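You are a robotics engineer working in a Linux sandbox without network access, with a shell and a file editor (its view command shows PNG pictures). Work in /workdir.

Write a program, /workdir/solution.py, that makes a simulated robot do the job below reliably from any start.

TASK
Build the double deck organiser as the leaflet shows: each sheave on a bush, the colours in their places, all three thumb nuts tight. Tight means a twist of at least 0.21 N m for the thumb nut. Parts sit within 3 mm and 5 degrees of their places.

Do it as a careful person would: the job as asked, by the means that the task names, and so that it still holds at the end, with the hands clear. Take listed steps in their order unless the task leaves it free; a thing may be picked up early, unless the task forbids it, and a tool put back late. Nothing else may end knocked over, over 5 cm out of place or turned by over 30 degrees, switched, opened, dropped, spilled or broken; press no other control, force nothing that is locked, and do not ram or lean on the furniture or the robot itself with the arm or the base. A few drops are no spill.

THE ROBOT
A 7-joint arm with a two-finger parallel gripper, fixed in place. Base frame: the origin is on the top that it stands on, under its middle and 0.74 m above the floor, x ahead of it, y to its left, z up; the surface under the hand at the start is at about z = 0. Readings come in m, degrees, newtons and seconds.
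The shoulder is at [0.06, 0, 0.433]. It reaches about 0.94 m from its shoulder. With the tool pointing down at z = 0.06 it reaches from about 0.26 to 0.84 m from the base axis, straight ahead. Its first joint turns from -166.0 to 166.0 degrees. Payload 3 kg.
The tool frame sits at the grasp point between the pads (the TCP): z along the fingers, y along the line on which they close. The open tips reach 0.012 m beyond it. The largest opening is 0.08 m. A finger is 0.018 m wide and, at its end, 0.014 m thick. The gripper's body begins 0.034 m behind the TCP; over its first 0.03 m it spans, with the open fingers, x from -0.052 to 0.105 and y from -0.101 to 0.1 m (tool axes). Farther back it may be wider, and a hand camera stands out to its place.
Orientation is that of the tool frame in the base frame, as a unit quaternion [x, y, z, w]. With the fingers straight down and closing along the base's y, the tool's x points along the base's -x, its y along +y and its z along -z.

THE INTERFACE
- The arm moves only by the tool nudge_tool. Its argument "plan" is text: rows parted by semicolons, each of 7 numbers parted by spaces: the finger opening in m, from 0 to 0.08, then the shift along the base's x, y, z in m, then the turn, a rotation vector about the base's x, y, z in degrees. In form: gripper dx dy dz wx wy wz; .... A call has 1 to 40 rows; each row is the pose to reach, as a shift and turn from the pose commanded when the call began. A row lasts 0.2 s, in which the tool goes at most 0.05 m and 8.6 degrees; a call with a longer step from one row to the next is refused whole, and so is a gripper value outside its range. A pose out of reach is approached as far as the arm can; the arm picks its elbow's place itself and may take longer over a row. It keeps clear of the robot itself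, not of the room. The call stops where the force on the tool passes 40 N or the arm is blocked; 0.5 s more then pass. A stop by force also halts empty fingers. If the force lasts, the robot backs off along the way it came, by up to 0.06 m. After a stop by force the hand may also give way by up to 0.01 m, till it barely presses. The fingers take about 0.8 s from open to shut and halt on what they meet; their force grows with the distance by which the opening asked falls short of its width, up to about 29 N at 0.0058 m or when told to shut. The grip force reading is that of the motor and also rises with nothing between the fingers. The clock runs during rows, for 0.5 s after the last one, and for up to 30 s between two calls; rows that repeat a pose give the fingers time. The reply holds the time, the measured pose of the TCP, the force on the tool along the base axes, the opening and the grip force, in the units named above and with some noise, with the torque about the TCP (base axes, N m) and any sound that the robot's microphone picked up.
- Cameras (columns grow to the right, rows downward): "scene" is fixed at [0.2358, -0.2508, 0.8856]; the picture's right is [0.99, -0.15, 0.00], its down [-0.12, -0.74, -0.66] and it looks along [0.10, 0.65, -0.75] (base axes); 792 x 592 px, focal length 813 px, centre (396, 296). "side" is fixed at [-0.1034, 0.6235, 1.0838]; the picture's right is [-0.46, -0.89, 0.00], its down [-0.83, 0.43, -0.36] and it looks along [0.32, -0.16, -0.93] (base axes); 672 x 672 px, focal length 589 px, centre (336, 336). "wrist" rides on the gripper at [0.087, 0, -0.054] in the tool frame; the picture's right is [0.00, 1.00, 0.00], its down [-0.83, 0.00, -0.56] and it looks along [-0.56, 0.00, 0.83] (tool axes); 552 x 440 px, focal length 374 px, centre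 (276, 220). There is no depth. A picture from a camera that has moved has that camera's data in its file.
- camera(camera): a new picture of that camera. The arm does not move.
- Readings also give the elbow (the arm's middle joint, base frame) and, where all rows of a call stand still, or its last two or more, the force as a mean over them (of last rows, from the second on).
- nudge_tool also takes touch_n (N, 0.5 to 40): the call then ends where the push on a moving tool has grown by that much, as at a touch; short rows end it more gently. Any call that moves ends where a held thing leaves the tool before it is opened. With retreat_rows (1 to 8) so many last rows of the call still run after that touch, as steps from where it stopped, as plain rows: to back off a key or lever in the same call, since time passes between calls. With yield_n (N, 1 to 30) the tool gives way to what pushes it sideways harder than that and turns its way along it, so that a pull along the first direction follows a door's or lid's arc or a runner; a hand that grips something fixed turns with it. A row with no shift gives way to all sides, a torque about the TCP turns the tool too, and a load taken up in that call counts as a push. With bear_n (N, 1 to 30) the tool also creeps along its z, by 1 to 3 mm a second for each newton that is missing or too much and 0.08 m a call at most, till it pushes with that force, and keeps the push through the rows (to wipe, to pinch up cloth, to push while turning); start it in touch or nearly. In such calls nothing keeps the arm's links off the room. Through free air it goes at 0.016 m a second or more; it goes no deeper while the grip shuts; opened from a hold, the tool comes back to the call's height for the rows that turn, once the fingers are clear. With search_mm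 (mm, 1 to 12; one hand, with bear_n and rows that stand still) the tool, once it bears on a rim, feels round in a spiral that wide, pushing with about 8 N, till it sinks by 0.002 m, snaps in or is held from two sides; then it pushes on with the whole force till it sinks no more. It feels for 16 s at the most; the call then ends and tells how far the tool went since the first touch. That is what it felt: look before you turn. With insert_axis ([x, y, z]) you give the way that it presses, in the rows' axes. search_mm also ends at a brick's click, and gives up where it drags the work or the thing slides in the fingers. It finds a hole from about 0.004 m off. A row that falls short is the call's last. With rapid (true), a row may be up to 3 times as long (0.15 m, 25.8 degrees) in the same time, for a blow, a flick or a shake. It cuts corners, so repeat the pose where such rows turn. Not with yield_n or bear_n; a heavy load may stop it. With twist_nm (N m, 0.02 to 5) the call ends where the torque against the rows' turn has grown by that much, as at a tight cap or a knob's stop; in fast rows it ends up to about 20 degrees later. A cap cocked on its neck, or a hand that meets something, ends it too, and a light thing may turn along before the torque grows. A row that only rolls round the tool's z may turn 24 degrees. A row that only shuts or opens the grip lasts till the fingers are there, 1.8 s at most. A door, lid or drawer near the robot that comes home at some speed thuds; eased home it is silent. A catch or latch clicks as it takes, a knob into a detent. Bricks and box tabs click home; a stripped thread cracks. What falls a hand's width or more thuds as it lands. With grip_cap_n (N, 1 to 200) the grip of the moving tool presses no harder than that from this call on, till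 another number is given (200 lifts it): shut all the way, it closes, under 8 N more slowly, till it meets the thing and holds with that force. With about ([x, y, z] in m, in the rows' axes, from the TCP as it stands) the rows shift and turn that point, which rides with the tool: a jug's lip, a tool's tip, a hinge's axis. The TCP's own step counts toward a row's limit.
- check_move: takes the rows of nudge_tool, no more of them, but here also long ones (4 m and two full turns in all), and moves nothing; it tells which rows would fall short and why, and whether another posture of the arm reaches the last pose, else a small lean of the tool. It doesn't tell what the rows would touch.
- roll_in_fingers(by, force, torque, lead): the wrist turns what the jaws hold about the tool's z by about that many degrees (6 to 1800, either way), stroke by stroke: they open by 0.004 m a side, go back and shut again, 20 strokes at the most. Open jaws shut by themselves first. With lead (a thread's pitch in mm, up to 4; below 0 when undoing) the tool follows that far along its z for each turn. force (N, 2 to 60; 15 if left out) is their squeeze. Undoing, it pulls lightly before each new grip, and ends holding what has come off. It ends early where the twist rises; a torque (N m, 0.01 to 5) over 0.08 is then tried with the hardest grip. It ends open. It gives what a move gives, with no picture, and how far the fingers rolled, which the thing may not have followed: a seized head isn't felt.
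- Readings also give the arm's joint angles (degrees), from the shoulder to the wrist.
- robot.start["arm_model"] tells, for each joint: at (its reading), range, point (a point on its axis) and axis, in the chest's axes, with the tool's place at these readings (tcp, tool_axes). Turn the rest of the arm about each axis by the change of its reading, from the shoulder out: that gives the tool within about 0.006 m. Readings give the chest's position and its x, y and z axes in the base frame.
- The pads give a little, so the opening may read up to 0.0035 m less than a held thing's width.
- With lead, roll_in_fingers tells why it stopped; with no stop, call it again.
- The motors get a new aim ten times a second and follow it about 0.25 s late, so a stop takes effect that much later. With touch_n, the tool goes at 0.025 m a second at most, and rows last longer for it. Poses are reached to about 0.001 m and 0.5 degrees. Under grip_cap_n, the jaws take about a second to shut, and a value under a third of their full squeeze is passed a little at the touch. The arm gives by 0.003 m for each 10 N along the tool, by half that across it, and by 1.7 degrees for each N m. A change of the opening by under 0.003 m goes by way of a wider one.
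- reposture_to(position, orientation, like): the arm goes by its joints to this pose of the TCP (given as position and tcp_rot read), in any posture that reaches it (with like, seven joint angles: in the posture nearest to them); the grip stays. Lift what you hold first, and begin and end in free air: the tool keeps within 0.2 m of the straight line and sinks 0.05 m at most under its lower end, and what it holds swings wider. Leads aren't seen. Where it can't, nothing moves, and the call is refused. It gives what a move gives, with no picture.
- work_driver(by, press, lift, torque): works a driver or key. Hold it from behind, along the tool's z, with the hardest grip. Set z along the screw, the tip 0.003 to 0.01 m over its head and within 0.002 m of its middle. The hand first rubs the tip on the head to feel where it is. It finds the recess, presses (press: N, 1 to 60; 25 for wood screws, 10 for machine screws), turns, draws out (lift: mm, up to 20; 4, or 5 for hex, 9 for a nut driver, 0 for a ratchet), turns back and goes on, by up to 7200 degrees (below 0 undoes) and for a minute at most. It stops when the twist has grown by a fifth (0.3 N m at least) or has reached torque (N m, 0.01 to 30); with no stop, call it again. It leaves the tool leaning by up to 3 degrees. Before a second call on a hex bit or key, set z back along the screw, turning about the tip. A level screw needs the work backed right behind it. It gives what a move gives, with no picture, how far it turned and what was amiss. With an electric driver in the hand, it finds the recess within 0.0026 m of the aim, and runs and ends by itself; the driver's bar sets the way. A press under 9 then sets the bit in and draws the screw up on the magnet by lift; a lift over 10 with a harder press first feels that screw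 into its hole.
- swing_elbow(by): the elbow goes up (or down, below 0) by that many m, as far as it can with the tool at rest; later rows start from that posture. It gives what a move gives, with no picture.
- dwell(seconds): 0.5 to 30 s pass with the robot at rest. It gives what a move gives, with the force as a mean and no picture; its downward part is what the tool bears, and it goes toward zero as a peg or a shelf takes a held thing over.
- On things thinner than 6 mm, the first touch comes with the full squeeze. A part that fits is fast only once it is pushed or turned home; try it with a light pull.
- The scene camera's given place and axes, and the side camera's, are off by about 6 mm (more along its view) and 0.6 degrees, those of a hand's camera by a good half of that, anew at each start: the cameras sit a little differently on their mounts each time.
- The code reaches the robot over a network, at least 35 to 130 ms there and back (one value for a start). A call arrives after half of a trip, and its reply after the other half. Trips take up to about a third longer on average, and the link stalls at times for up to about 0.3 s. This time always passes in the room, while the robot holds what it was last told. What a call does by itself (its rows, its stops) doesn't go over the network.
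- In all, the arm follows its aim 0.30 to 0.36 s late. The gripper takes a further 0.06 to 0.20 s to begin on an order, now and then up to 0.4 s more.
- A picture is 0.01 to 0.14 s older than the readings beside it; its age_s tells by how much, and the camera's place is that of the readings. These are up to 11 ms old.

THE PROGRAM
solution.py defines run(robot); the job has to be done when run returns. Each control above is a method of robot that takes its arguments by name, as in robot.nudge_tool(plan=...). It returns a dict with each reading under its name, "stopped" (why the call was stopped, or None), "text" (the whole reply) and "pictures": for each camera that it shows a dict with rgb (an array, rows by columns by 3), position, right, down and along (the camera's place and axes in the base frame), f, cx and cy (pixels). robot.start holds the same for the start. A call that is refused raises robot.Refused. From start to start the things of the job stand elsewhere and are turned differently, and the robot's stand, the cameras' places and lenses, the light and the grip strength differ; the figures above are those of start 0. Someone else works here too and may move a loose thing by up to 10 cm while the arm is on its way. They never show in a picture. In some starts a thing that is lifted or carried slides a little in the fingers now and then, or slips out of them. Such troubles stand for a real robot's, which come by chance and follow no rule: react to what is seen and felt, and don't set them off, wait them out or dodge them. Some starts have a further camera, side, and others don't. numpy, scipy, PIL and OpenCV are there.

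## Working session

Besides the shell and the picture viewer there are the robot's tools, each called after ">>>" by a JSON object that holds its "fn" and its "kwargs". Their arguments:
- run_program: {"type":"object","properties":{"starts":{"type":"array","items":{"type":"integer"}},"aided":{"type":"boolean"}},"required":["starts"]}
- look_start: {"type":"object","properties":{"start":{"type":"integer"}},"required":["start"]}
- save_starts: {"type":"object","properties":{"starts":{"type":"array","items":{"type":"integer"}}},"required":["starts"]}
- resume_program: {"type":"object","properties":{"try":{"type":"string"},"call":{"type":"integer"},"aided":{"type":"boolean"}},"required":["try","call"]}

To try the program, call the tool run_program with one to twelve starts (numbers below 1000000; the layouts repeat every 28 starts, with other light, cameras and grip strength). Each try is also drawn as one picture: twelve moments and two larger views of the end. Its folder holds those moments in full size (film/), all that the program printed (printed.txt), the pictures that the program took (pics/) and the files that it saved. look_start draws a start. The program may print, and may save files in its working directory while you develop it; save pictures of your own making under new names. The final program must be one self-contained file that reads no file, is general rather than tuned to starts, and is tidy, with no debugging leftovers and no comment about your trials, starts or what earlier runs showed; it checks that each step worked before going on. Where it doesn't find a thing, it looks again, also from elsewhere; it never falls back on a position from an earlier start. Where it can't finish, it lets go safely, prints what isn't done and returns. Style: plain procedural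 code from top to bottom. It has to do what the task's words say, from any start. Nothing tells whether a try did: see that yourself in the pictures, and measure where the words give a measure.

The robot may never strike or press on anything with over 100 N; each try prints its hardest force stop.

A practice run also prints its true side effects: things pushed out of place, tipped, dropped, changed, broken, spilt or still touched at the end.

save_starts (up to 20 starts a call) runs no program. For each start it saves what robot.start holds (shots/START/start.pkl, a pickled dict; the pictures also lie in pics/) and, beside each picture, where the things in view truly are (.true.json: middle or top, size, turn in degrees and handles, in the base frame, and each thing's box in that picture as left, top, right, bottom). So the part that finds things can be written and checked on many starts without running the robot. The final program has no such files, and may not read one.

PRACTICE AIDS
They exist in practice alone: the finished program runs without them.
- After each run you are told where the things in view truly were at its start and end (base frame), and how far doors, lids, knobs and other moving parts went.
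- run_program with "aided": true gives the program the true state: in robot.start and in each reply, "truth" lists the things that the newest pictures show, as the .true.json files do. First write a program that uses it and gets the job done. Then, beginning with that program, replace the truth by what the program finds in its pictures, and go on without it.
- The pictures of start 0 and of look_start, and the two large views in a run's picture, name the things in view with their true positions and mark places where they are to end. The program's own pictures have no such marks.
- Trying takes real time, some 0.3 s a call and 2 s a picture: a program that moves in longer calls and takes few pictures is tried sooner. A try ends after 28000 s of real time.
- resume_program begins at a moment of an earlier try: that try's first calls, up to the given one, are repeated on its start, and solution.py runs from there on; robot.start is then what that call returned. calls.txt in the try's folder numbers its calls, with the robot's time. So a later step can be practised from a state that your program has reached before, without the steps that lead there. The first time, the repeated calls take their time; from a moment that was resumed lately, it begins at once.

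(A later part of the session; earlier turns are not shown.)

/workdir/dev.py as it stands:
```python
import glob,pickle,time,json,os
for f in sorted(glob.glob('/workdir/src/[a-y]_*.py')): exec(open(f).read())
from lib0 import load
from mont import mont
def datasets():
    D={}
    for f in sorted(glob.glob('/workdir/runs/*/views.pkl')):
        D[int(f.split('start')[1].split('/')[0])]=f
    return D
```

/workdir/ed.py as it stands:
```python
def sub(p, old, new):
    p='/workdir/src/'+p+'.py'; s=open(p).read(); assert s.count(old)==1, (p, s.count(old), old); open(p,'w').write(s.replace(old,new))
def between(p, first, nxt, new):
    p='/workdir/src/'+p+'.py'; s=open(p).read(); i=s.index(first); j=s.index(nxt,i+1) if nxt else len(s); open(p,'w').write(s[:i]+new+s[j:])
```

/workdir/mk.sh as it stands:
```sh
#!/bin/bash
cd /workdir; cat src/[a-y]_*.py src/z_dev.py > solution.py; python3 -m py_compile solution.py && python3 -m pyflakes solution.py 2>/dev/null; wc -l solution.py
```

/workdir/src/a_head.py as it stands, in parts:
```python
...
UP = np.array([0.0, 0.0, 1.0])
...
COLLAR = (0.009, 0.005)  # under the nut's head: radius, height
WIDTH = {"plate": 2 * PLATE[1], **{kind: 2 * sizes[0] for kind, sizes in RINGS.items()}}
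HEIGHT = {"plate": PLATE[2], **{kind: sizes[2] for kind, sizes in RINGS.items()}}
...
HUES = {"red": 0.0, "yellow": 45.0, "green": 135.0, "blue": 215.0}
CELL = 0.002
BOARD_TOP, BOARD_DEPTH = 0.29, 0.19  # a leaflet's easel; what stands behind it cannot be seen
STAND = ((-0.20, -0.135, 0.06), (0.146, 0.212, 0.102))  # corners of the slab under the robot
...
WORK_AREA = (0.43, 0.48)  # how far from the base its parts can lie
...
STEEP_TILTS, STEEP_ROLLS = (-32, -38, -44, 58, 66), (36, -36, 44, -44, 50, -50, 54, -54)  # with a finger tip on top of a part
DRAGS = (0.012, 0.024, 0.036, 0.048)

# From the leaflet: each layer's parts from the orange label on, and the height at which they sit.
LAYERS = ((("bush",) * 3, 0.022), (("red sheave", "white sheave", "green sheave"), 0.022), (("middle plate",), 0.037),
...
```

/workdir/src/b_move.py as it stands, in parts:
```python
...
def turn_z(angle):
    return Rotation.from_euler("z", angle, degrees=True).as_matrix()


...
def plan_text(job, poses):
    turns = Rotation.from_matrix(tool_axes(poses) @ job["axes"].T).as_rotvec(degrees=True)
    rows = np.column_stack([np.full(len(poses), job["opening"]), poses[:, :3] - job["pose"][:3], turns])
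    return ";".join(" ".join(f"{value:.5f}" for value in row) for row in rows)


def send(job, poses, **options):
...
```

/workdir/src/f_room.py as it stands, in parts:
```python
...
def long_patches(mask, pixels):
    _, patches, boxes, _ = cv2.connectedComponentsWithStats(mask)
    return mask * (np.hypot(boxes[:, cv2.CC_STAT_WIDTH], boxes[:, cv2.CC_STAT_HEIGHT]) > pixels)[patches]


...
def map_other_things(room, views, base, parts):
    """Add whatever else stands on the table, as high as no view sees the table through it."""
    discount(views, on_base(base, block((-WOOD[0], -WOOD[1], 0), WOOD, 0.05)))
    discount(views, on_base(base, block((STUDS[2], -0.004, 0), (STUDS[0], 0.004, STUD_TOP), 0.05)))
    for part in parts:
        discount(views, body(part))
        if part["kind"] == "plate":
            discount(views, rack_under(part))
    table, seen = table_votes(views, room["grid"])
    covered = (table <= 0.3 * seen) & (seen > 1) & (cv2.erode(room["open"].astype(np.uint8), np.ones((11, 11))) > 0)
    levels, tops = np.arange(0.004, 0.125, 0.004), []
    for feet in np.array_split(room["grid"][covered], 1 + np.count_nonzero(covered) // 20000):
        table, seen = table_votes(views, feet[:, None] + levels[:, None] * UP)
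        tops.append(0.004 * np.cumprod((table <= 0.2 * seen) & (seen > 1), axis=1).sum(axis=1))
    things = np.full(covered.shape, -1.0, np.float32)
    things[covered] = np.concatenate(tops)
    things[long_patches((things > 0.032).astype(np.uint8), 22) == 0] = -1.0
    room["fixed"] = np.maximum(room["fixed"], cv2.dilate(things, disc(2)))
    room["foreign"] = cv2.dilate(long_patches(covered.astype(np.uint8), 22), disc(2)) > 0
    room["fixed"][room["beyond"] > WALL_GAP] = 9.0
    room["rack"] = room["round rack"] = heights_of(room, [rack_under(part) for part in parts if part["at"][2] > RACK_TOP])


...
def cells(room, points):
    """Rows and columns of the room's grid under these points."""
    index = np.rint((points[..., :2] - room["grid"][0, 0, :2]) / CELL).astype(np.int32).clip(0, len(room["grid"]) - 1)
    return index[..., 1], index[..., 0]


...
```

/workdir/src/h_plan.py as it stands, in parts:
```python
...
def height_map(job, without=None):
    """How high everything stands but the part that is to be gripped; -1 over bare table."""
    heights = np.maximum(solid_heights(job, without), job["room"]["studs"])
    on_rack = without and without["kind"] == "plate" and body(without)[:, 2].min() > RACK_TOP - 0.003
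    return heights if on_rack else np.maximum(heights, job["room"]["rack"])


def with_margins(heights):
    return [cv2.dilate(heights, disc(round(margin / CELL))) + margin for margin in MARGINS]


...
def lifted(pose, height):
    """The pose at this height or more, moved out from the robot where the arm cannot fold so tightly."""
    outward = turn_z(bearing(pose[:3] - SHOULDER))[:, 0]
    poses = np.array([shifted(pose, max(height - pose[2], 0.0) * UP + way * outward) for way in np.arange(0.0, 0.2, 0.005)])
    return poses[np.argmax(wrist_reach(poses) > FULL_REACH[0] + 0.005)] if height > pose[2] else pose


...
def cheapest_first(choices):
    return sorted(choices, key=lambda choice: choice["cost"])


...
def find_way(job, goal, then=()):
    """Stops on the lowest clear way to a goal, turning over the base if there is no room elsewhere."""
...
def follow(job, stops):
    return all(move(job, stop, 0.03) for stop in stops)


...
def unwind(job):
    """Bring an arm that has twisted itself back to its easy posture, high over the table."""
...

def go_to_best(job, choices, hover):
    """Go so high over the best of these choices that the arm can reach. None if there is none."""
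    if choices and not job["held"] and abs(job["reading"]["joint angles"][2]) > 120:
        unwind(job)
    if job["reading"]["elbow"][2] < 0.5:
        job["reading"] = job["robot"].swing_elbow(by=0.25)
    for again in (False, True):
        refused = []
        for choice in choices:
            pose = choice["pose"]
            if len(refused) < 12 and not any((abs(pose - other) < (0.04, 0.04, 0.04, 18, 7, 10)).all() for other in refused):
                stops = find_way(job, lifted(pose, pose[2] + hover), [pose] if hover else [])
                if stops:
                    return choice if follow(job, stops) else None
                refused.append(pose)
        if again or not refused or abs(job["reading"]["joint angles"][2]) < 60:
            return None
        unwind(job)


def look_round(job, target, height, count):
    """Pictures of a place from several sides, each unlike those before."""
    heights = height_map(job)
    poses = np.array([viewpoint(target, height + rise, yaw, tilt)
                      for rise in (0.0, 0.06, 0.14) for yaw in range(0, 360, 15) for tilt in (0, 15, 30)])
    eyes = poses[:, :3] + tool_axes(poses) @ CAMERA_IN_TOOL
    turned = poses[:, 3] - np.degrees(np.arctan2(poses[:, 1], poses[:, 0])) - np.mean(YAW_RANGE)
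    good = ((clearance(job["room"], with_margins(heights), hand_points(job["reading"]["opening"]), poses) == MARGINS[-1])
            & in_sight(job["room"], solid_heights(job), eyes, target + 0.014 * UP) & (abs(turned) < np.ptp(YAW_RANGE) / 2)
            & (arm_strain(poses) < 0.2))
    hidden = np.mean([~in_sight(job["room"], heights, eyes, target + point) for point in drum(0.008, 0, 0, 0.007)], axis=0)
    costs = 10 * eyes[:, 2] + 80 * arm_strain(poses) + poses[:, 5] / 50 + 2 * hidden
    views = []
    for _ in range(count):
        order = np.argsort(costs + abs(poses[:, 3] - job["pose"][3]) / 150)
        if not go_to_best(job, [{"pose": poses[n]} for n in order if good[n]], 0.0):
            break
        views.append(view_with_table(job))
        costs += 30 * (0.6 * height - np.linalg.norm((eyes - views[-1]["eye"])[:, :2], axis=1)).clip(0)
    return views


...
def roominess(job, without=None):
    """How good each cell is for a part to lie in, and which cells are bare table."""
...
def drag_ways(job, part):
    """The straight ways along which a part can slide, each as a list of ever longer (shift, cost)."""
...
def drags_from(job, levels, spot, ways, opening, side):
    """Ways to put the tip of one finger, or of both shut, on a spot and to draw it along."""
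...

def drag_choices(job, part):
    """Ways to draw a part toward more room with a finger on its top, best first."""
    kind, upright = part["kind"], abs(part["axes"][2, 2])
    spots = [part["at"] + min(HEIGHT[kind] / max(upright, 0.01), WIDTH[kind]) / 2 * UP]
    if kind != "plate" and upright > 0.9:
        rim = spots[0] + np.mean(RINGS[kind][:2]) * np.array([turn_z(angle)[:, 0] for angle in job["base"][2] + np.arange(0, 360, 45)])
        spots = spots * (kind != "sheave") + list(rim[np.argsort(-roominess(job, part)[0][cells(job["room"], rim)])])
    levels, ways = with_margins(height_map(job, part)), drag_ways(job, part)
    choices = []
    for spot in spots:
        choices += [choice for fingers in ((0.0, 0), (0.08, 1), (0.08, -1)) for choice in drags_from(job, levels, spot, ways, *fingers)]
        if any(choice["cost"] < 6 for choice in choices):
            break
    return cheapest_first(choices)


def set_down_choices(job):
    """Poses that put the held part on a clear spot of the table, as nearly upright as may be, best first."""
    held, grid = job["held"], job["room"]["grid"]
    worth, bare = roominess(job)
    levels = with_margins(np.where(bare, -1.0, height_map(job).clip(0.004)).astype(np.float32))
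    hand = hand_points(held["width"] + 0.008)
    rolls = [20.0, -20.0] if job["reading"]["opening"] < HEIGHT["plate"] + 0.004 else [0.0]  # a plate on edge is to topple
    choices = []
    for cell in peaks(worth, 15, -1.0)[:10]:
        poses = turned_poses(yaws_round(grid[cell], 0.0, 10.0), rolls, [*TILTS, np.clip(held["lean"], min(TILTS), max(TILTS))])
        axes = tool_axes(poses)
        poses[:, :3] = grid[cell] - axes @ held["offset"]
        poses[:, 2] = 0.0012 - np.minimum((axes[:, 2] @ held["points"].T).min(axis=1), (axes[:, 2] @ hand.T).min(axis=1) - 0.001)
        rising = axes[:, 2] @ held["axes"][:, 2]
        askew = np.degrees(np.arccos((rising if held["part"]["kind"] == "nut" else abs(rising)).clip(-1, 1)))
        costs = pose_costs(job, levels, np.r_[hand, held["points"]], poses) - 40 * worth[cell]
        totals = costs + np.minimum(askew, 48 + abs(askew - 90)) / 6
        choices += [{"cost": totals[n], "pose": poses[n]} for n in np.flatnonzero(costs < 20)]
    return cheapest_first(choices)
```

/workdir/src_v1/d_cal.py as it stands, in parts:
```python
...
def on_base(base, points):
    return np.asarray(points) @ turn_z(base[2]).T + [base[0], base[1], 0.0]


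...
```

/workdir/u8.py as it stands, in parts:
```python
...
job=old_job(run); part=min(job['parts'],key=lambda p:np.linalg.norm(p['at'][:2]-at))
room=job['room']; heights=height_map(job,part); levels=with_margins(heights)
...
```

```bash
cd /workdir; sed -n 1,290p src/i_work.py
```

```text
# ---------------------------------------------------------------- keeping track of the parts

def forget(job, part):
    job["parts"] = [other for other in job["parts"] if other is not part]


def missing(job, name):
    return sum(part["name"] == name for part in job["parts"]) < sum(step[0] == name for step in job["steps"])


def level_finds(job, views, centre, half, with_plates):
    """The parts that these views show standing level round a place, unless something hides them."""
    found = find_rings(views, centre, half, 0.001, job["tint"])
    if with_plates:
        found += find_plates(views, centre, half, 0.002, job["tint"])
    heights, eyes = solid_heights(dict(job, parts=[])), np.array([view["eye"] for view in views])
    return [part for part in sift_finds(job, found) if in_sight(job["room"], heights, eyes, part["at"] + 0.014 * UP).any()]


def update_parts(job, views, found):
    """Forget the parts that have left their places, and take in the finds that make up for missing ones."""
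    for part in job["parts"]:
        table, seen = table_votes(views, 0.7 * body(part)[None] + 0.3 * part["at"])
        doubted = table.sum() > 0.3 * seen.sum() + 3 or any(
            other["name"] == part["name"] and overlap(part, other) for other in found)
        if doubted and pin_down(views, part, 0.004)["score"] < 0.35:
            forget(job, part)
    for part in found:
        if missing(job, part["name"]) and not any(overlap(part, other) for other in job["parts"]):
            job["parts"].append(part)


def floor_for(job, kind):
    """How high the solid things stand, but for those that fit into a part's bore."""
    bore = PLATE_HOLE if kind == "plate" else RINGS[kind][1]
    return cv2.morphologyEx(solid_heights(job).clip(0), cv2.MORPH_OPEN, disc(int(bore / CELL) + 1))


def could_lie(job, kind, places):
    """For each place, whether a part's middle could be there: clear of the solid things, and borne by something."""
    under = cells(job["room"], places)
    support = cv2.dilate(height_map(job).clip(0) * (job["room"]["fixed"] < 0), disc(15))[under]
    return ((places[:, 2] > floor_for(job, kind)[under] + HEIGHT[kind] / 2 - 0.003)
            & (places[:, 2] < support + WIDTH[kind] / 2 + 0.005) & (np.hypot(*places[:, :2].T) < 0.95))


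def believable(job, views, found, least):
    """The finds that fit the pictures and what is known of the table; of those in one place, the best."""
    kind, fitting, kept = found[0]["kind"], [], []
    floor = cv2.erode(floor_for(job, kind), disc(2))
    floor[np.isclose(floor, STAND[1][2])] = 0.0  # the stand overhangs the table
    for part, possible in zip(found, could_lie(job, kind, np.array([part["at"] for part in found]))):
        sunk = np.mean(body(part)[:, 2] < floor[cells(job["room"], body(part))] - 0.003)
        if possible and sunk < 0.06 and part["score"] > least + 0.15 * (kind == "plate"):
            fitting.append(part)
    for part in fitting:
        near = [other for other in fitting if np.linalg.norm(part["at"] - other["at"]) < 0.012]
        if part is near[0] and any(has_its_colour(views, other) for other in near):
            kept.append(part)
    return kept


def without_false_edges(job, view, kind, target):
    """The view without what could pass for a part: the leaflets for a plate; long edges and its own kind for a ring."""
    if kind == "plate":
        return without_hidden(job["room"], cv2.dilate(job["room"]["fixed"], disc(5)) + 0.008, view, 0.0)
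    view = dict(without_long_edges(view, kind, target), telling=np.uint8(view["free"]))
    for part in job["parts"]:
        if part["kind"] == kind:
            discount([view], body(part))
    return dict(view, free=view["telling"] > 0)


def find_fallen(job, views, name, centre):
    """The likeliest parts of this name round a place, in any pose."""
    kind = name.split()[-1]
    grid = level_grid(centre, 0.1 if kind == "plate" else 0.22, 0.004, HEIGHT[kind] / 2)
    spots = (grid[:, :, None] + np.arange(0.0, 0.095, 0.004)[:, None] * UP).reshape(-1, 3)
    spots = spots[could_lie(job, kind, spots) & ~job["room"]["foreign"][cells(job["room"], spots)]]
    if not len(spots):
        return []
    views = [without_false_edges(job, view, kind, centre) for view in views]
    if kind == "plate":
        found = believable(job, views, find_poses(views, name, *poses_on_holes(views, job["base"], centre)), 0.3)
        if found:
            return found
    else:
        spots = spots[np.argsort(-roundness(views, kind, spots))[:{"bush": 3000, "nut": 5000, "sheave": 15000}[kind]]]
    poses = scattered_poses(kind, spots, min(40000 + 10 * len(spots), 160000), job["base"][2], 20.0)
    return believable(job, views, find_poses(views, name, *poses), 0.3)


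def refit(job, views, part):
    """The whole pose of a part, from close views of where it was expected. None if it is not there."""
    spots = part["at"] + np.mgrid[-3:4, -3:4, -3:4].reshape(3, -1).T * 0.004
    views = [without_hidden(job["room"], solid_heights(job), without_false_edges(job, view, part["kind"], part["at"]), part["at"][2])
             for view in views]
    poses = scattered_poses(part["kind"], spots, 12000, bearing(part["axes"][:, 0]), 3.0)
    found = believable(job, views, find_poses(views, part["name"], *poses), 0.4 - 0.04 * job["searches"])
    return dict(found[0], tries=part["tries"]) if found else None


def inspect(job, part):
    """Look at a part closely from three sides. None if it is not there."""
    forget(job, part)
    views = look_round(job, part["at"], part["at"][2] + 0.17, 3)
    seen = refit(job, views, part) if views else None
    trace(job, "inspect", views=[views], part=part, seen=seen, name=part["name"], parts=job["parts"], built=job["built"])
    if seen:
        job["parts"].append(seen)
        update_rack(job["room"], views, seen)
    return seen


def search_places(job, centre):
    """Places to look at, from a centre outward over the table."""
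    grid = level_grid(centre, 0.6, 0.2, 0.008, job["base"][2]).reshape(-1, 3)
    near_table = cv2.dilate((job["room"]["bare"] & job["room"]["open"]).astype(np.uint8), disc(40))[cells(job["room"], grid)]
    heights = solid_heights(job)[cells(job["room"], grid)]
    places = grid[(near_table > 0) & (heights < 0.1) & (np.linalg.norm(grid[:, :2] - job["base"][:2], axis=1) < 0.55)]
    return [np.r_[centre[:2], 0.008], *sorted(places, key=lambda place: np.linalg.norm(place[:2] - centre[:2]))[:14]]


def search(job, name):
    """Look for a part where it was last, and then farther off. None if it is nowhere to be seen."""
    centre = job["base"] if job["lost"] is None else job["lost"]
    job["lost"], ruled_out = None, []
    set_fingers(job, 0.08)
    for place in search_places(job, centre):
        place[2] += np.clip(height_map(job)[cells(job["room"], place)], 0.0, STUD_TOP)
        views = look_round(job, place, 0.32, 3)
        if not views:
            continue
        known = [id(part) for part in job["parts"]]
        update_parts(job, views, level_finds(job, views, place, 0.26, "plate" in name))
        for fallen in (False, True):
            if fallen:
                candidates = find_fallen(job, views, name, place)
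            else:
                candidates = [part for part in job["parts"] if part["name"] == name and id(part) not in known]
            trace(job, "search", views=[views], found=candidates, name=name, place=np.round(place, 3), parts=job["parts"], built=job["built"])
            for candidate in candidates[:3]:
                forget(job, candidate)
                if all(np.linalg.norm(candidate["at"] - other) > 0.008 for other in ruled_out + job["out of reach"]):
                    part = inspect(job, candidate)
                    if part:
                        return part
                    ruled_out.append(candidate["at"])
    job["searches"] += 1
    return None


def look_from_above(job, part):
    """The part as the camera shows it from over the grip. None unless that is plainly it."""
    views = [view_with_table(job)]
    seen = pin_down(views, part, 0.006)
    trace(job, "close", views=[views], part=part, seen=seen, shift=np.round(1e3 * (seen["at"] - part["at"]), 1))
    if seen["score"] < 0.55 or not has_its_colour(views, seen):
        return None
    forget(job, part)
    job["parts"].append(seen)
    return seen


def next_part(job, name, stud):
    """The part of this name to deal with next, freshly seen from close by. None if it is not found."""
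    alike = [part for part in job["parts"] if part["name"] == name]
    if missing(job, name) and (job["lost"] is not None or not alike):
        part = search(job, name)
        return part if part and stud_through(job, part) in (None, stud) else None
    if not alike:
        return None
    part = min(alike, key=lambda part: ({stud: 0, None: 1}.get(stud_through(job, part), 2), 0.5 * part["sure"]
                                        + 0.1 * part["tries"] + np.linalg.norm(part["at"][:2] - job["base"][:2])))
    choice = part["sure"] and hover_to_grip(job, part)
    seen = (choice and not choice["hidden"] and look_from_above(job, part)) or inspect(job, part)
    job["lost"] = None if seen else part["at"]
    return seen


# ---------------------------------------------------------------- picking up and setting down

def holds(job):
    return job["reading"]["opening"] > 0.003


def holds_squarely(job):
    return job["held"]["square"] and abs(job["reading"]["opening"] + 0.001 - job["held"]["width"]) < 0.003


def held_part(job):
    """The held part, where the fingers have it now."""
    axes = measured_axes(job)
    return dict(job["held"]["part"], at=job["reading"]["position"] + axes @ job["held"]["offset"], axes=axes @ job["held"]["axes"])


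def check_for_loss(job):
    if job["held"] and not holds(job):
        print("the", job["held"]["part"]["name"], "left the fingers")
        trace(job, "LOSS", name=job["held"]["part"]["name"], pose=np.round(job["pose"], 3))
        job["lost"], job["held"] = job["pose"][:3].copy(), None


def lower(job, pose, touch, step):
    """Go down to a pose, or till something is in the way. True if the tool got there."""
    return move(job, pose, step, touch_n=touch) or job["pose"][2] < pose[2] + 0.001


def rise_to(job, height):
    for _ in range(2):
        if job["pose"][2] < height - 0.002:
            move(job, lifted(job["pose"], height), 0.02)
            check_for_loss(job)


def view_of_hand(job):
    view = take_view(job)
    view["free"][:] = True
    return view


def close_on(job, part, width, square):
    """Shut the fingers on a part and note where it is between them. True if they hold it."""
    if abs(set_fingers(job, 0.0) + 0.001 - width) > (0.003 if square else 0.005):
        set_fingers(job, min(max(width, job["reading"]["opening"]) + 0.008, 0.08))
        return False
    axes = measured_axes(job)
    offset = (part["at"] - job["reading"]["position"]) @ axes * [1, 0, 1]
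    job["held"] = {"part": part, "offset": offset, "axes": axes.T @ part["axes"], "width": width, "square": square,
                   "points": (body(part) - part["at"]) @ axes + offset, "grip": job["pose"].copy(),
                   "lean": lean_in_hand(part, job["pose"][None])[0]}
    if square:
        job["held"]["axes"] = TOOL_DOWN
    return True


def check_grip(job):
    """See where along the pads the part has come to lie."""
    view, expected = view_of_hand(job), held_part(job)
    seen = pin_down([view], expected, 0.006)
    shift = (seen["at"] - expected["at"]) @ measured_axes(job) * (seen["score"] > 0.35)
    trace(job, "inhand", view=view, part=expected, shift=np.round(1e3 * shift, 2), score=round(seen["score"], 2))
    job["held"]["seen"] = job["held"]["offset"] + shift
    job["held"]["offset"][0] += shift[0] * (1.0 if abs(shift[0]) > 0.0012 else 0.5)


def check_slide(job):
    """See whether the part has slid down between the pads, and allow for it."""
    view, part = view_of_hand(job), held_part(job)
    drops = np.arange(-0.001, 0.012, 0.00025)
    places = job["reading"]["position"] + measured_axes(job) @ job["held"]["seen"] - drops[:, None] * UP
    scores = pose_scores([view], part["kind"], places, np.tile(part["axes"], (len(drops), 1, 1)), False)
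    trace(job, "slide", view=view, part=part, drop=round(1e3 * drops[scores.argmax()], 2), score=round(scores.max(), 2))
    if scores.max() > 0.3 and drops[scores.argmax()] > 0.0008:
        job["held"]["offset"][2] += drops[scores.argmax()]


def hover_over(job, choices):
    """Go over the best of these choices with the fingers opened to suit. None if there is none."""
    if choices and choices[0]["opening"] < job["opening"] - 0.0005:
        set_fingers(job, choices[0]["opening"])
    choice = go_to_best(job, choices, HOVER)
    if choice and abs(job["opening"] - choice["opening"]) > 0.0005:
        set_fingers(job, choice["opening"])
    return choice


def hover_to_grip(job, part):
    plain = [choice for choice in grip_choices(job, part, False) if choice["cost"] < 5.5 and choice["square"]]
    return hover_over(job, plain) or hover_over(job, grip_choices(job, part, True))


def drag(job, part):
    """Draw a part out of a place where the fingers cannot get round it. False if no finger can reach it."""
    choice = hover_over(job, drag_choices(job, part))
    trace(job, "drag", name=part["name"], choice=choice)
    if not choice:
        return False
    pose = choice["pose"]
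    job["failed"].append(pose)
    lower(job, shifted(pose, 0.02 * UP), 4.0, 0.02)
    if not move(job, shifted(pose, -0.004 * UP), 0.002, touch_n=3.0) and job["pose"][2] < pose[2] + 0.015:
        start = job["pose"].copy()
        send(job, np.array([shifted(start, share * choice["way"]) for share in np.linspace(0, 1, 40)]),
             bear_n=3.0, insert_axis=[0.0, 0.0, -1.0], touch_n=15.0)
        adopt_measured_pose(job)
        part["at"] = part["at"] + (job["pose"] - start)[:3] * [1, 1, 0]
    rise_to(job, pose[2] + HOVER)
```

```bash
cd /workdir; sed -n 291,560p src/i_work.py; cat src/z_dev.py src/z_drop.py
```

```text
    return True


def pick(job, part):
    """Grip a part and lift it; where that cannot be done or keeps failing, draw it into the open. True if it is in the hand."""
    loose = stud_through(job, part) is None
    dragged = loose and len(job["failed"]) % 4 == 3 and drag(job, part)
    choice = not dragged and hover_to_grip(job, part)
    part["sure"], part["tries"] = False, part["tries"] + 1
    if not choice:
        if loose and not dragged and not drag(job, part) and part["tries"] > 2:
            forget(job, part)
            job["out of reach"].append(part["at"])
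        return False
    pose = choice["pose"]
    trace(job, "grip", name=part["name"], cost=round(choice["cost"], 1), width=choice["width"], opening=round(choice["opening"], 3), square=choice["square"], pose=np.round(pose, 4))
    if (lower(job, shifted(pose, 0.02 * UP), 6.0, 0.02) and lower(job, pose, 4.0, 0.005)
            and close_on(job, part, choice["width"], choice["square"])):
        forget(job, part)
        if choice["square"]:
            check_grip(job)
    else:
        job["failed"].append(pose)
    rise_to(job, pose[2] + HOVER)
    return job["held"] is not None


def let_go(job):
    job["held"] = None
    set_fingers(job, min(job["reading"]["opening"] + 0.009, 0.08))


def set_down(job):
    """Put the held part on a clear spot of the table or, failing that, back where it was."""
    choice = go_to_best(job, set_down_choices(job), 0.05)
    if not choice and holds(job):
        choice = go_to_best(job, [{"pose": job["held"]["grip"]}], HOVER)
    trace(job, "setdown", choice=choice, lean=round(job["held"]["lean"]))
    if choice and lower(job, shifted(choice["pose"], 0.015 * UP), 6.0, 0.015):
        lower(job, shifted(choice["pose"], -0.002 * UP), 3.0, 0.003)
    check_for_loss(job)
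    if choice and job["held"]:
        job["parts"].append(held_part(job))
        let_go(job)
    rise_to(job, 0.1)


# ---------------------------------------------------------------- putting the parts in their places

def over_stud(job, stud, height, offset):
    """Poses with a point of the tool at a height on a stud's line and the jaws across the row, the nearer first."""
    place = on_base(job["base"], [stud, 0.0, height])
    yaws = yaw_within_range(job["base"][2] + np.array([0.0, 180.0]), place)
    costs = abs(yaws - job["pose"][3]) + 9 * (abs(yaws - bearing(place) - np.mean(YAW_RANGE)) - 125).clip(0)
    poses = [np.r_[place, yaw, 0.0, 0.0] for yaw in yaws[np.argsort(costs)]]
    return [shifted(pose, -tool_axes(pose) @ offset) for pose in poses]


def go_over_stud(job, stud, height, offset):
    return go_to_best(job, [{"pose": pose} for pose in over_stud(job, stud, height, offset)], 0.0) is not None


def foot(job):
    """The middle of the held part's underside, in the tool's frame."""
    return job["held"]["offset"] + HEIGHT[job["held"]["part"]["kind"]] / 2 * UP


def underside(job):
    return job["reading"]["position"][2] - foot(job)[2]


def bring_over(job, stud):
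    """Carry the held part to just over its stud. True if it is still squarely in the hand."""
    if not (holds_squarely(job) and go_over_stud(job, stud, STUD_TOP + 0.018, foot(job)) and holds_squarely(job)):
        return False
    check_slide(job)
    lower(job, over_stud(job, stud, STUD_TOP + 0.004, foot(job))[0], 6.0, 0.006)
    return holds_squarely(job)


def rub(job):
    """Bear on the held part and work it about a little."""
    angles = np.linspace(0, 6 * np.pi, 36)
    wobble = np.zeros((len(angles), 6))
    wobble[:, 0], wobble[:, 1], wobble[:, 3] = 0.0012 * np.cos(angles), 0.0012 * np.sin(angles), 0.8 * np.sin(1.7 * angles)
    send(job, job["pose"] + abs(np.sin(angles / 6))[:, None] ** 0.5 * wobble, bear_n=8.0)


def feel_down(job, stud, seat):
    """Feel the held part down its stud, working it free where it catches. True if it is well on."""
    kind = job["held"]["part"]["kind"]
    floor = max(NUT_START if kind == "nut" else seat, LOWEST_TCP - foot(job)[2])
    on = {"nut": NUT_START + 0.002, "sheave": seat + HEIGHT["bush"] - 0.004}.get(kind, STUD_TOP - 0.01)
    goal = over_stud(job, stud, floor - 0.001, foot(job))[0]
    catches = 0
    while catches < 4 and holds_squarely(job) and underside(job) > floor + 0.002:
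        before = underside(job)
        move(job, goal, 0.003, touch_n=8.0)
        trace(job, "insert", name=job["held"]["part"]["name"], under=round(underside(job), 4), force=job["reading"]["force"], off=np.round(1e3 * (job["reading"]["position"] - goal[:3]), 1))
        if holds_squarely(job) and underside(job) > max(before - 0.001, floor + 0.002):
            catches += 1
            if catches % 2:
                send(job, np.array([job["pose"]] * 3), bear_n=8.0, search_mm=2.0 if underside(job) < on else 5.0)
            else:
                rub(job)
            adopt_measured_pose(job)
            trace(job, "catch", n=catches, stopped=job["reading"]["stopped"], under=round(underside(job), 4))
        goal[:2] = job["pose"][:2]
    return holds_squarely(job) and underside(job) < on


def feel_top(job, part, stud, seat):
    """Press on a part with the finger tips, either side of the stud. How far is its top above where it belongs?"""
    top = seat + HEIGHT[part["kind"]]
    pose = over_stud(job, stud, top - 0.003, TIP * UP)[0]
    rise_to(job, max(job["pose"][2], top + TIP) + 0.018)
    job["opening"] = 0.028 if part["kind"] == "sheave" else 0.0135
    move(job, np.r_[pose[:2], job["pose"][2], pose[3:]], 0.015)
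    set_fingers(job, job["opening"])
    touched = not move(job, pose, 0.003, touch_n=6.0) or job["reading"]["force"][2] > 2.5
    excess = job["reading"]["position"][2] - TIP - top
    trace(job, "feel", name=part["name"], excess=round(1e3 * excess, 1), force=job["reading"]["force"], touched=touched)
    rise_to(job, max(STUD_TOP + 0.04, job["pose"][2] + 0.02))
    return excess if touched else -1.0


def grip_again(job, part, stud, height):
    """Take hold of a part that sits on its stud with its underside at this height."""
    kind = part["kind"]
    part = dict(part, at=on_base(job["base"], [stud, 0.0, height + HEIGHT[kind] / 2]), axes=turn_z(job["base"][2]))
    pose = over_stud(job, stud, max(height + 0.003 * (kind != "plate"), LOWEST_TCP - TIP), TIP * UP)[0]
    set_fingers(job, WIDTH[kind] + 0.014)
    move(job, np.r_[pose[:2], job["pose"][2], pose[3:]], 0.015)
    return lower(job, pose, 6.0, 0.005) and close_on(job, part, WIDTH[kind], True)


def roll(job, **how):
    """Turn the nut in the fingers. Why that ended early, or None."""
    job["reading"] = job["robot"].roll_in_fingers(force=25, **how)
    job["opening"] = job["reading"]["opening"]
    adopt_measured_pose(job)
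    trace(job, "roll", rolled=job["reading"].get("fingers rolled"), stopped=job["reading"]["stopped"], pose=np.round(job["pose"], 4))
    return job["reading"]["stopped"]


def bears_twist(job, stud, seat, twist):
    """Grip the nut afresh and turn it on slowly. True if it resists with this twist."""
    set_fingers(job, 0.04)
    start = over_stud(job, stud, max(seat + 0.003, job["pose"][2] - TIP - 0.001), TIP * UP)[0] + [0, 0, 0, 16, 0, 0]
    if not move(job, start) or abs(set_fingers(job, 0.0) - WIDTH["nut"]) > 0.004:
        return False
    borne = job["reading"]["ft_torque"][2]
    send(job, job["pose"] - np.arange(1, 41)[:, None] * [0, 0, 0, 0.8, 0, 0], twist_nm=max(twist - borne, 0.02))
    trace(job, "twist", before=borne, turned=round(job["pose"][3] - start[3], 2), stopped=job["reading"]["stopped"], after=job["reading"]["ft_torque"][2])
    return "torque" in (job["reading"]["stopped"] or "")


def screw_down(job, stud, seat):
    """Run the held nut down its stud and tighten it. True if it then bears the twist."""
    lowest = seat + foot(job)[2] - 0.0015
    job["held"] = None
    for _ in range(7):
        turn = (job["pose"][2] - lowest) * 1000 / PITCH * 360
        if roll(job, by=float(np.clip(turn, 180, 1800)), torque=SEATING_TWIST, lead=PITCH if turn > 0 else 0.1):
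            break
    return any(bears_twist(job, stud, seat, twist) for twist in TWISTS)


def settle(job, part, stud, seat):
    """Leave a part on its stud and check it, taking it again if it is not home. True once it is."""
    nut = part["kind"] == "nut"
    for tries_left in (3, 2, 1, 0):
        tight = nut and job["held"] is not None and screw_down(job, stud, seat)
        let_go(job)
        excess = feel_top(job, part, stud, seat)
        if abs(excess) < 0.0013 and tight == nut:
            home = on_base(job["base"], [stud, 0.0, seat + HEIGHT[part["kind"]] / 2])
            job["built"].append(body(dict(part, at=home, axes=turn_z(job["base"][2]))))
            return True
        if not tries_left or excess < -0.002 or not grip_again(job, part, stud, seat + excess):
            break
        if tight:
            roll(job, by=-900, lead=-PITCH)
            set_fingers(job, 0.0)
        if not feel_down(job, stud, seat):
            break
    if not job["held"]:
        job["lost"] = job["pose"][:3].copy()
    return False


def put_on(job, part, stud, seat):
    """One try at getting a part from where it is to its place. True if it is felt to sit there."""
    if stud_through(job, part) == stud and part["axes"][2, 2] > 0.85:
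        if not go_over_stud(job, stud, STUD_TOP + 0.035, TIP * UP):
            return False
        forget(job, part)
    elif not (pick(job, part) and bring_over(job, stud) and feel_down(job, stud, seat)):
        return False
    return settle(job, part, stud, seat)


def fit(job, name, stud, seat):
    """Put a part of this name in its place. False if that fails time and again."""
    job.update({"failed": [], "out of reach": [], "searches": 0})
    for _ in range(40):
        part = next_part(job, name, stud)
        if part and put_on(job, part, stud, seat):
            return True
        check_for_loss(job)
        rise_to(job, STUD_TOP + 0.04)
        if job["held"]:
            set_down(job)
        if job["held"] or job["searches"] == 3:
            break
    return False


def get_to_know(job):
    """Find the base, the room round it and the parts. False if the base is not clearly seen."""
    base = locate_base(job)
    if base is None:
        return False
    wide, close = survey(job, base, WIDE_LOOKS), survey(job, base, CLOSE_LOOKS)
    matches = match_features(wide + close)
    if len(matches) < 5:
        return False
    job["mount"], base, support = calibrate(wide + close, matches, base)
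    if support < 300:
        return False
    job["base"] = base = face_label(wide + close, base)
    job["tint"] = table = table_tint(wide + close, base)
    job["room"] = room = map_room(wide, matches, base, table)
    found = find_rings(wide, base, 0.55, 0.001, table) + find_plates(wide, base, 0.45, 0.002, table)
    job["parts"] = [dict(part, sure=True) for part in sift_finds(job, found)]
    map_other_things(room, wide, base, job["parts"])
    job["built"] = [on_base(base, block((-x, -y, 0), (x, y, z), 0.05)) for x, y, z in (WOOD, BED)]
    room["studs"] = heights_of(room, [on_base(base, drum(0.004, 0.0, STUD_TOP, 0.004) + [stud, 0, 0]) for stud in STUDS])
    trace(job, "survey", base=np.round(base, 4), support=support, n=len(job["parts"]), views=(wide, close), room=job["room"], parts=job["parts"], mount=job["mount"])
    return True


def build(job):
    if any(get_to_know(job) for _ in range(3)):
        while job["steps"] and fit(job, *job["steps"][0]):
            job["steps"].pop(0)


def leave(job):
    if job["held"]:
        set_down(job)
    rise_to(job, 0.2)


def run(robot):
    steps = [(name, stud, seat) for names, seat in LAYERS for name, stud in zip(names, STUDS if len(names) == 3 else [0.0])]
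    job = {"robot": robot, "reading": robot.start, "opening": 0.08, "mount": np.zeros(6), "steps": steps,
           "held": None, "lost": None, "failed": []}
    adopt_measured_pose(job)
    for stage in (build, leave):
        try:
            stage(job)
        except robot.Refused as refusal:
            print("the robot refused a call:", refusal)
    print("not done: " + ", ".join(step[0] for step in steps) if steps else "the organiser is built and its nuts are tight")


# ---- dev only
import pickle as _pickle, time as _time
np.set_printoptions(suppress=True, linewidth=200)
_N = [0]
_LOG = []
_KEY = {"bush": "axle bush", "nut": "thumb nut"}
def _brief(job, p):
    if not p: return "-"
    s = f"({p['at'][0]:.4f},{p['at'][1]:.4f},{p['at'][2]:.4f} t{np.degrees(np.arccos(np.clip(p['axes'][2, 2], -1, 1))):.0f} s{p['score']:.2f}"
    T = [t for t in job["robot"].truth or [] if t["name"] == _KEY.get(p["name"], p["name"])]
    if T:
        t = min(T, key=lambda t: np.linalg.norm(t["centre"] - p["at"]))
        s += f" err{np.round(1e3 * (p['at'] - t['centre'])).astype(int)} T{t.get('tilt')}"
    return s + ")"
def trace(job, tag, **k):
    _N[0] += 1
    big = {a: b for a, b in k.items() if a in ("view", "views", "room", "found", "part", "parts", "built", "seen", "mount")}
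    if big:
        def slim(v): return {a: b for a, b in v.items() if a not in ("table", "telling", "edges")}
        if "view" in big: big["view"] = slim(big["view"])
        if "views" in big: big["views"] = [[slim(v) for v in g] for g in big["views"]]
        if "room" in big: big["room"] = {a: (b.astype(np.float32) if b.dtype == float else b) for a, b in big["room"].items() if a != "grid"}
        _pickle.dump(dict(k, **big, truth=job["robot"].truth), open(f"d{_N[0]:03d}_{tag}.pkl", "wb"))
    extra = ([f"seen={_brief(job, k['seen'])}"] if "seen" in k else []) + ([" ".join(_brief(job, p) for p in k["found"][:4])] if "found" in k else [])
    if tag == "inspect": extra.insert(0, f"n={len(k['views'][0])} exp={_brief(job, k['part'])}")
    if k.get("choice"): k["choice"] = {a: np.round(b, 3) for a, b in k["choice"].items()}
    print(f"#{_N[0]} {tag}", *(f"{a}={b}" for a, b in k.items() if a not in big), *extra, file=_LOG[0], flush=True)

class _Proxy:
    def __init__(s, r):
        s.r = r; s.start = r.start; s.Refused = r.Refused; s.n = 0; s.truth = r.start.get("truth"); s.t0 = _time.time()
    def __getattr__(s, name):
        f = getattr(s.r, name)
        def call(**k):
            s.n += 1
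            if _time.time() - s.t0 > 4200: raise s.Refused("dev time limit")
            r = f(**k)
            if isinstance(r, dict) and r.get("truth"): s.truth = r["truth"]
            if name == "check_move":
                t = r if isinstance(r, str) else r.get("text")
                if "fall short" in t: print(f"  {s.n} check {t[17:220]}", file=_LOG[0], flush=True)
            elif name != "camera":
                o = {a: b for a, b in k.items() if a != "plan"}
                rows = k.get("plan", "").count(";") + 1
                print(f"  {s.n} {name[:5]} {rows} {o or ''} t{r['clock']:.0f}/{_time.time() - s.t0:.0f} {r['position']} F{r['force']} o{r['opening']} j3 {r['joint angles'][2]:.0f} j7 {r['joint angles'][6]:.0f} el {r['elbow'][2]:.2f}",
                      (r["stopped"] or "").replace("the force on the tool changed by as much as was asked; the commanded pose now lies on the row's line, as far along as the tool got","TOUCH"), *[f"{a}={r[a]}" for a in r if "sound" in a or "heard" in a], "OUT" * ("out of reach" in r["text"]), file=_LOG[0], flush=True)
            return r
        return call

_run = run
def run(robot):
    _LOG.append(open("log.txt", "w"))
    _run(_Proxy(robot))


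# ---- dev only: deliberate drops
_PLAN = PLAN_HERE
_send, _bring_over, _put_on = send, bring_over, put_on
def send(job, poses, **options):
    if job.get("armed") is not None and job["held"] and len(poses) > 2:
        k = job["armed"]; job["armed"] -= len(poses)
        if k < len(poses):
            job["armed"] = None
            rows = plan_text(job, poses[:k + 3]).split(";")
            rows = rows[:k] + [f"{min(job['held']['width'] + 0.008, 0.08):.4f} " + r.split(" ", 1)[1] for r in rows[k:]]
            job["reading"] = job["robot"].nudge_tool(plan=";".join(rows + rows[-1:] * 2))
            adopt_measured_pose(job); set_fingers(job, 0.0)
            trace(job, "DROP", at=np.round(job["pose"], 3), t=job["reading"]["clock"])
            return False
    return _send(job, poses, **options)
def bring_over(job, stud):
    rng = job.setdefault("rng", np.random.default_rng(int(1e5 * abs(job["base"][0] + job["base"][2]))))
    key = len(job["steps"]); first = key not in job.setdefault("carried", set()); job["carried"].add(key)
    if not (first and holds_squarely(job) and rng.random() < _PLAN[job["held"]["part"]["kind"]]): return _bring_over(job, stud)
    job["armed"] = int(rng.integers(1, 15))
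    _bring_over(job, stud)
    if job["armed"] is not None and job["held"]:
        job["armed"] = 0; send(job, np.array([job["pose"]] * 3))
    job["armed"] = None
    return False
```

```bash
cd /workdir; cp -r src src_v2; cat r5.py r8.py | head -120; ls runs | tail -20; cat r31.py r30.py | head -90
```

```text
from conv import *
import sys
def new_job(run):
    S = pickle.load(open(run + '/d001_survey.pkl', 'rb')); base = S['base']; room = S['room']; room['grid'] = level_grid(base, .66, CELL, 0)
    room.setdefault('round rack', room['rack'].copy())
    V=S['views'][0] + S['views'][1]
    return {"room": room, "base": base, "parts": S['parts'], "tint": table_tint(V, base), "held": None, "failed": [], "searches": 0, "out of reach": [], "built": [on_base(base, block((-x, -y, 0), (x, y, z), 0.05)) for x, y, z in (WOOD, BED)], "pose": np.r_[base[:2], 0.2, bearing(base), 0, 0], "reading": {"opening": 0.08}}
def load_d(job,f):
    d=pickle.load(open(f,'rb')); job=dict(job)
    if 'parts' in d: job['parts']=d['parts']; job['built']=d['built']
    return d,job,[cview(v,job['tint']) for v in (d['views'][0] if 'views' in d else [d['view']])]
def crops(V,at,size=90,zoom=2):
    out=[]
    for v in V:
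        u=project(v,at); out.append(cv2.resize(cv2.getRectSubPix(v['rgb'],(2*size,2*size),tuple(map(float,u))),None,fx=zoom,fy=zoom))
    return np.hstack(out)
def tl(p): return round(float(np.degrees(np.arccos(p['axes'][2,2].clip(-1,1)))))
if __name__=='__main__':
    job0=new_job('runs/021_start4'); rows=[]
    for n in (53,69,71):
        d,job,V=load_d(job0,f'runs/021_start4/d{n:03d}_inspect.pkl'); part=d['part']
        rows.append(crops(V,part['at'],70))
        spots = part["at"] + np.mgrid[-3:4, -3:4, -3:4].reshape(3, -1).T * 0.004
        W=[without_hidden(job["room"], solid_heights(job), without_long_edges(v, part["kind"], part["at"]), part["at"][2]) for v in V]
        F=find_poses(W, part["name"], spots, 12000, 0, 3.0)
        print(n,[np.round(v['eye'],2) for v in V],[(np.round(p['at'],3).tolist(),tl(p),round(p['score'],2),has_its_colour(W,p),tone_of(W,p)) for p in (F[0],F[5],F[13])])
    cv2.imwrite('v/a.png',np.vstack(rows)[...,::-1])
from r5 import *
def draw_part(img,v,p,col):
    if p['kind']=='plate':
        pts=plate_outline()[0]; P=np.column_stack([pts.real,pts.imag,np.zeros(len(pts))])
    else: P=body(dict(p,at=np.zeros(3),axes=np.eye(3)))
    for u in project(v,p['at']+P@p['axes'].T): cv2.circle(img,(int(u[0]),int(u[1])),1,col,-1)
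if __name__=='__main__':
    job0=new_job('runs/025_start0'); rows=[]
    for f in ('d053_search','d054_inspect'):
        d,job,V=load_d(job0,f'runs/025_start0/{f}.pkl'); ims=[]
        for v in V:
            im=v['rgb'].copy()
            for p in (d.get('found') or [d['seen']])[:1]: draw_part(im,v,p,(255,0,0))
            ims.append(im)
        rows.append(np.hstack(ims))
    cv2.imwrite('v/a.png',np.vstack(rows)[...,::-1])
    print([ {k:v for k,v in t.items() if k in('name','centre','tilt','yaw','size')} for t in d['truth'] if 'plate' in t['name']])
029_start0
030_start10
030_start20
030_start22
030_start23
030_start26
030_start9
031_start54
031_start58
031_start59
031_start60
031_start63
031_start64
031_start67
031_start68
031_start69
031_start71
031_start72
031_start82
032_start13
from conv import *
import re
for log in sorted(glob.glob('runs/0[23]*/log.txt')):
    run=log[:-8]; L=open(log).read().split('\n')
    for i,l in enumerate(L):
        m=re.match(r"#(\d+) drag name=(.*?) choice=\{.*'pose': array\((\[.*?\])\), 'opening': np.float64\((.*?)\), 'way': array\((\[.*?\])",l)
        if not m or 'plate' in m[2]: continue
        n=int(m[1]); pose=np.array(eval(m[3])); way=np.array(eval(m[5]))
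        fs=sorted(glob.glob(run+'/d*_inspect.pkl')); b=[f for f in fs if int(f.split('/d')[-1][:3])<n]; a=[f for f in fs if int(f.split('/d')[-1][:3])>n]
        if not a or not b: continue
        d0,d1=(pickle.load(open(f,'rb')) for f in (b[-1],a[0]))
        t0=true_of(d0['truth'],m[2],pose[:3]); t1=t0 and true_of(d1['truth'],m[2],np.array(t0['centre'])+way/2)
        if t0 and t1: print(run[5:],n,m[2],pose[3:],m[4],'way',way[:2],'moved',(np.array(t1['centre'])-t0['centre'])[:2],t0.get('tilt'),t1.get('tilt'))
from conv import *
from scipy.optimize import minimize
B=np.array([.694,-.536,0]); N=np.array([0,.866,.5]); F=np.array([0,-.469,0])
def clear(P):
    a=(P-F)@N; b=P[...,0]-.635
    leaf=np.where((a>0)&(b>0),np.hypot(a,b),np.maximum(a,b))
    return np.stack([leaf.min(-1),(.75-P[...,0]).min(-1),P[...,2].min(-1)],-1)
def pose_for(x,spot,side,op,inner=False):
    p=np.zeros(x.shape[:-1]+(6,)); p[...,3:]=x; A=tool_axes(p)
    c=np.stack([-np.tanh(A[...,2,0]*200)*.009,-np.sign(A[...,2,1])*.008+side*(op/2+.008),np.full(x.shape[:-1],TIP)],-1)
    p[...,:3]=spot-np.einsum('...jk,...k->...j',A,c); return p,A
G=np.stack(np.meshgrid(np.arange(-180,180,6.),np.arange(-60,61,4.),np.arange(-44,70,4.)),-1).reshape(-1,3)
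for label,spot in (('near rim',B+[0,.007,.015]),('centre',B+[0,0,.015]),('far rim',B+[0,-.007,.015]),('wall rim',B+[.007,0,.015]),('leaf rim',B+[-.007,0,.015])):
  for op,side in ((0,1),(0,-1),(.04,1),(.04,-1),(.08,1),(.08,-1)):
    pts=np.float32(hand_points(op)); best=[]
    sub=pts[::7]
    m=np.concatenate([ (lambda p,A: clear(np.float32(sub@A.transpose(0,2,1)+p[:,None,:3])).min(-1))(*pose_for(g,spot,side,op)) for g in np.array_split(G,30)])
    def f(x):
        p,A=pose_for(x,spot,side,op); return -clear(pts@A.T+p[:3]).min()*1000
    for n in np.argsort(-m)[:6]:
        r=minimize(f,G[n],method='Nelder-Mead',options=dict(initial_simplex=G[n]+np.r_[np.zeros((1,3)),3*np.eye(3)],xatol=.1,fatol=.02)); best.append((r.fun,r.x))
    v,x=min(best,key=lambda b:b[0]); p,A=pose_for(x,spot,side,op)
    if v<8: print(label,op,side,round(-v,1),x.round(0),1e3*clear(pts@A.T+p[:3]))
```

```bash
cd /workdir; cat > e1.py <<'EOF'
from ed import *
sub("b_move", '''as_rotvec(degrees=True)
    rows =''', '''as_rotvec(degrees=True)
    for before, turn in zip(turns, turns[1:]):
        if np.linalg.norm(turn - before) > 180:  # carry on past half a turn
            turn *= 1 - 360 / np.linalg.norm(turn)
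    rows =''')
between("h_plan", "def go_to_best(", "def look_round(", '''def twistedness(job):
    """How far the upper arm or the forearm is rolled from its easy posture."""
    return max(abs(job["reading"]["joint angles"][n]) for n in (2, 4))


def go_to_best(job, choices, hover):
    """Go so high over the best of these choices that the arm can reach. None if there is none."""
    if choices and not job["held"] and twistedness(job) > 120:
        unwind(job)
    if job["reading"]["elbow"][2] < 0.5:
        job["reading"] = job["robot"].swing_elbow(by=0.25)
    for again in (False, True):
        refused = []
        for choice in choices:
            pose = choice["pose"]
            if len(refused) < 12 and not any((abs(pose - other) < (0.04, 0.04, 0.04, 18, 7, 10)).all() for other in refused):
                stops = find_way(job, lifted(pose, pose[2] + hover), [pose] if hover else [])
                if stops and follow(job, stops):
                    return choice
                if stops and job["reading"]["stopped"]:
                    return None
                refused.append(pose)
        if again or not refused or twistedness(job) < 60:
            return None
        unwind(job)


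''')
between("h_plan", "def drag_choices(", "def set_down_choices(", '''def drag_spots(job, part):
    """Spots on a part's top, each with the ways in which a finger there draws it along without tipping it."""
    kind, upright, ways = part["kind"], abs(part["axes"][2, 2]), [way for way in drag_ways(job, part) if way]
    top = part["at"] + min(HEIGHT[kind] / max(upright, 0.01), WIDTH[kind]) / 2 * UP
    spots = [] if kind == "sheave" and upright > 0.9 else [(top, ways)]
    if kind != "plate" and upright > 0.9:
        footing = COLLAR[0] if kind == "nut" else WIDTH[kind] / 2
        offsets = 0.6 * footing * np.array([turn_z(angle)[:, 0] for angle in job["base"][2] + np.arange(0, 360, 45)])
        tipping = [TABLE_FRICTION * HEIGHT[kind] * way[0][0] / np.linalg.norm(way[0][0]) for way in ways]
        for offset in offsets[np.argsort(-roominess(job, part)[0][cells(job["room"], top + offsets)])]:
            spots.append((top + offset, [way for way, tip in zip(ways, tipping) if np.linalg.norm(offset + tip) < footing - 0.001]))
    return spots


def drag_choices(job, part):
    """Ways to draw a part toward more room with a finger on its top, best first."""
    levels, choices = with_margins(height_map(job, part)), []
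    for spot, ways in drag_spots(job, part):
        choices += [choice for fingers in ((0.0, 0), (0.08, 1), (0.08, -1)) for choice in drags_from(job, levels, spot, ways, *fingers)]
        if any(choice["cost"] < 6 for choice in choices):
            break
    return cheapest_first(choices)


''')
sub("a_head", "DRAGS = (0.012, 0.024, 0.036, 0.048)\n", "DRAGS = (0.012, 0.024, 0.036, 0.048)\nTABLE_FRICTION = 0.35\n")
sub("f_room", '''    things[long_patches((things > 0.032).astype(np.uint8), 22) == 0] = -1.0
''', '''    things[long_patches((things > 0.032).astype(np.uint8), 22) == 0] = -1.0
    things[things > levels[-2]] = BOARD_TOP
    things[abs((room["grid"] - on_base(base, [0, 0, 0])) @ turn_z(base[2])[:, 0]) > WORK_AREA[0] + 0.07] = BOARD_TOP
''')
sub("i_work", '''        if part["kind"] == kind:
            discount''', '''        if part["kind"] == kind or part["name"] == LOOKS_LIKE.get(kind):
            discount''')
sub("i_work", "long edges and its own kind for a ring", "long edges and its likes for a ring")
sub("a_head", '''CELL = 0.002
''', '''LOOKS_LIKE = {"bush": "yellow sheave", "nut": "white sheave"}
CELL = 0.002
''')
EOF
python3 e1.py; ./mk.sh; cat conv.py; cat r28.py
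```

```text
2082 solution.py
from dev import *
np.set_printoptions(suppress=True, precision=3, linewidth=200)
def trace(*a, **k): pass
import dev; dev.trace = trace
KEY = {"bush": "axle bush", "nut": "thumb nut"}
def cpart(p):
    if "axes" in p: return p
    k = p["kind"]
    if p["lying"]: return dict(new_part(p["name"], p["at"] + WIDTH[k] / 2 * UP, frames(turn_z(p["yaw"])[:, 0], UP), p.get("score", 0)))
    return dict(new_part(p["name"], p["at"] + HEIGHT[k] / 2 * UP, turn_z(p["yaw"]), p.get("score", 0)), sure=True)
def cview(v, t):
    v = dict(v, edges=picture_edges(v["rgb"])); return dict(v, table=bare_table(v, t), telling=v["free"])
_J = {}
def old_job(run):
    if run not in _J:
        _J.clear()
        S = pickle.load(open(run + '/d001_survey.pkl', 'rb')); base = S['base']
        room = S['room']; room['grid'] = level_grid(base, .66, CELL, 0)
        parts = [cpart(p) for p in S.get('found', S.get('parts'))]
        room["fixed"][room["beyond"] > WALL_GAP] = 9.0
        room["rack"] = room["round rack"] = heights_of(room, [rack_under(p) for p in parts if p["at"][2] > RACK_TOP])
        room["studs"] = heights_of(room, [on_base(base, drum(0.004, 0.0, STUD_TOP, 0.004) + [s, 0, 0]) for s in STUDS])
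        _J[run] = {"room": room, "base": base, "parts": parts, "tint": table_tint(S['views'][0] + S['views'][1], base), "held": None,
                   "built": [on_base(base, block((-x, -y, 0), (x, y, z), 0.05)) for x, y, z in (WOOD, BED)],
                   "pose": np.r_[base[:2], 0.2, bearing(base), 0, 0], "reading": {"opening": 0.08}}
    j = dict(_J[run]); j["room"] = dict(j["room"], rack=j["room"]["rack"].copy()); return j
def true_of(truth, name, at):
    T = [t for t in truth if t["name"] == KEY.get(name, name)]
    return min(T, key=lambda t: np.linalg.norm(t["centre"] - at)) if T else None
from r8 import *
ims=[]
for run in ('runs/031_start82','runs/031_start58','runs/031_start63','runs/031_start64','runs/031_start69','runs/030_start10'):
    job=new_job(run); S=pickle.load(open(run+'/d001_survey.pkl','rb')); W=S['views'][0]; g=job['room']['grid']
    seen=sum(from_above(v,g)[1].astype(int) for v in W)
    H=height_map(job); im=cv2.applyColorMap(np.uint8(255*(H/.2).clip(0,1)),cv2.COLORMAP_JET); im[H<0]=255
    im[(H<0)&~job['room']['bare']]=190
    im[(H<0)&(seen<2)]=(255,200,255); im[(H<0)&(seen<1)]=(200,100,200)
    loc=abs((g-on_base(job['base'],[0,0,0]))@turn_z(job['base'][2]))[...,:2]
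    inside=np.uint8((loc<WORK_AREA).all(axis=2)); im[inside>cv2.erode(inside,np.ones((3,3)))]=0
    ims.append(cv2.resize(im[::-1],(440,440),interpolation=cv2.INTER_AREA))
cv2.imwrite('v/a.png',np.vstack([np.hstack(ims[:3]),np.hstack(ims[3:])]))
```

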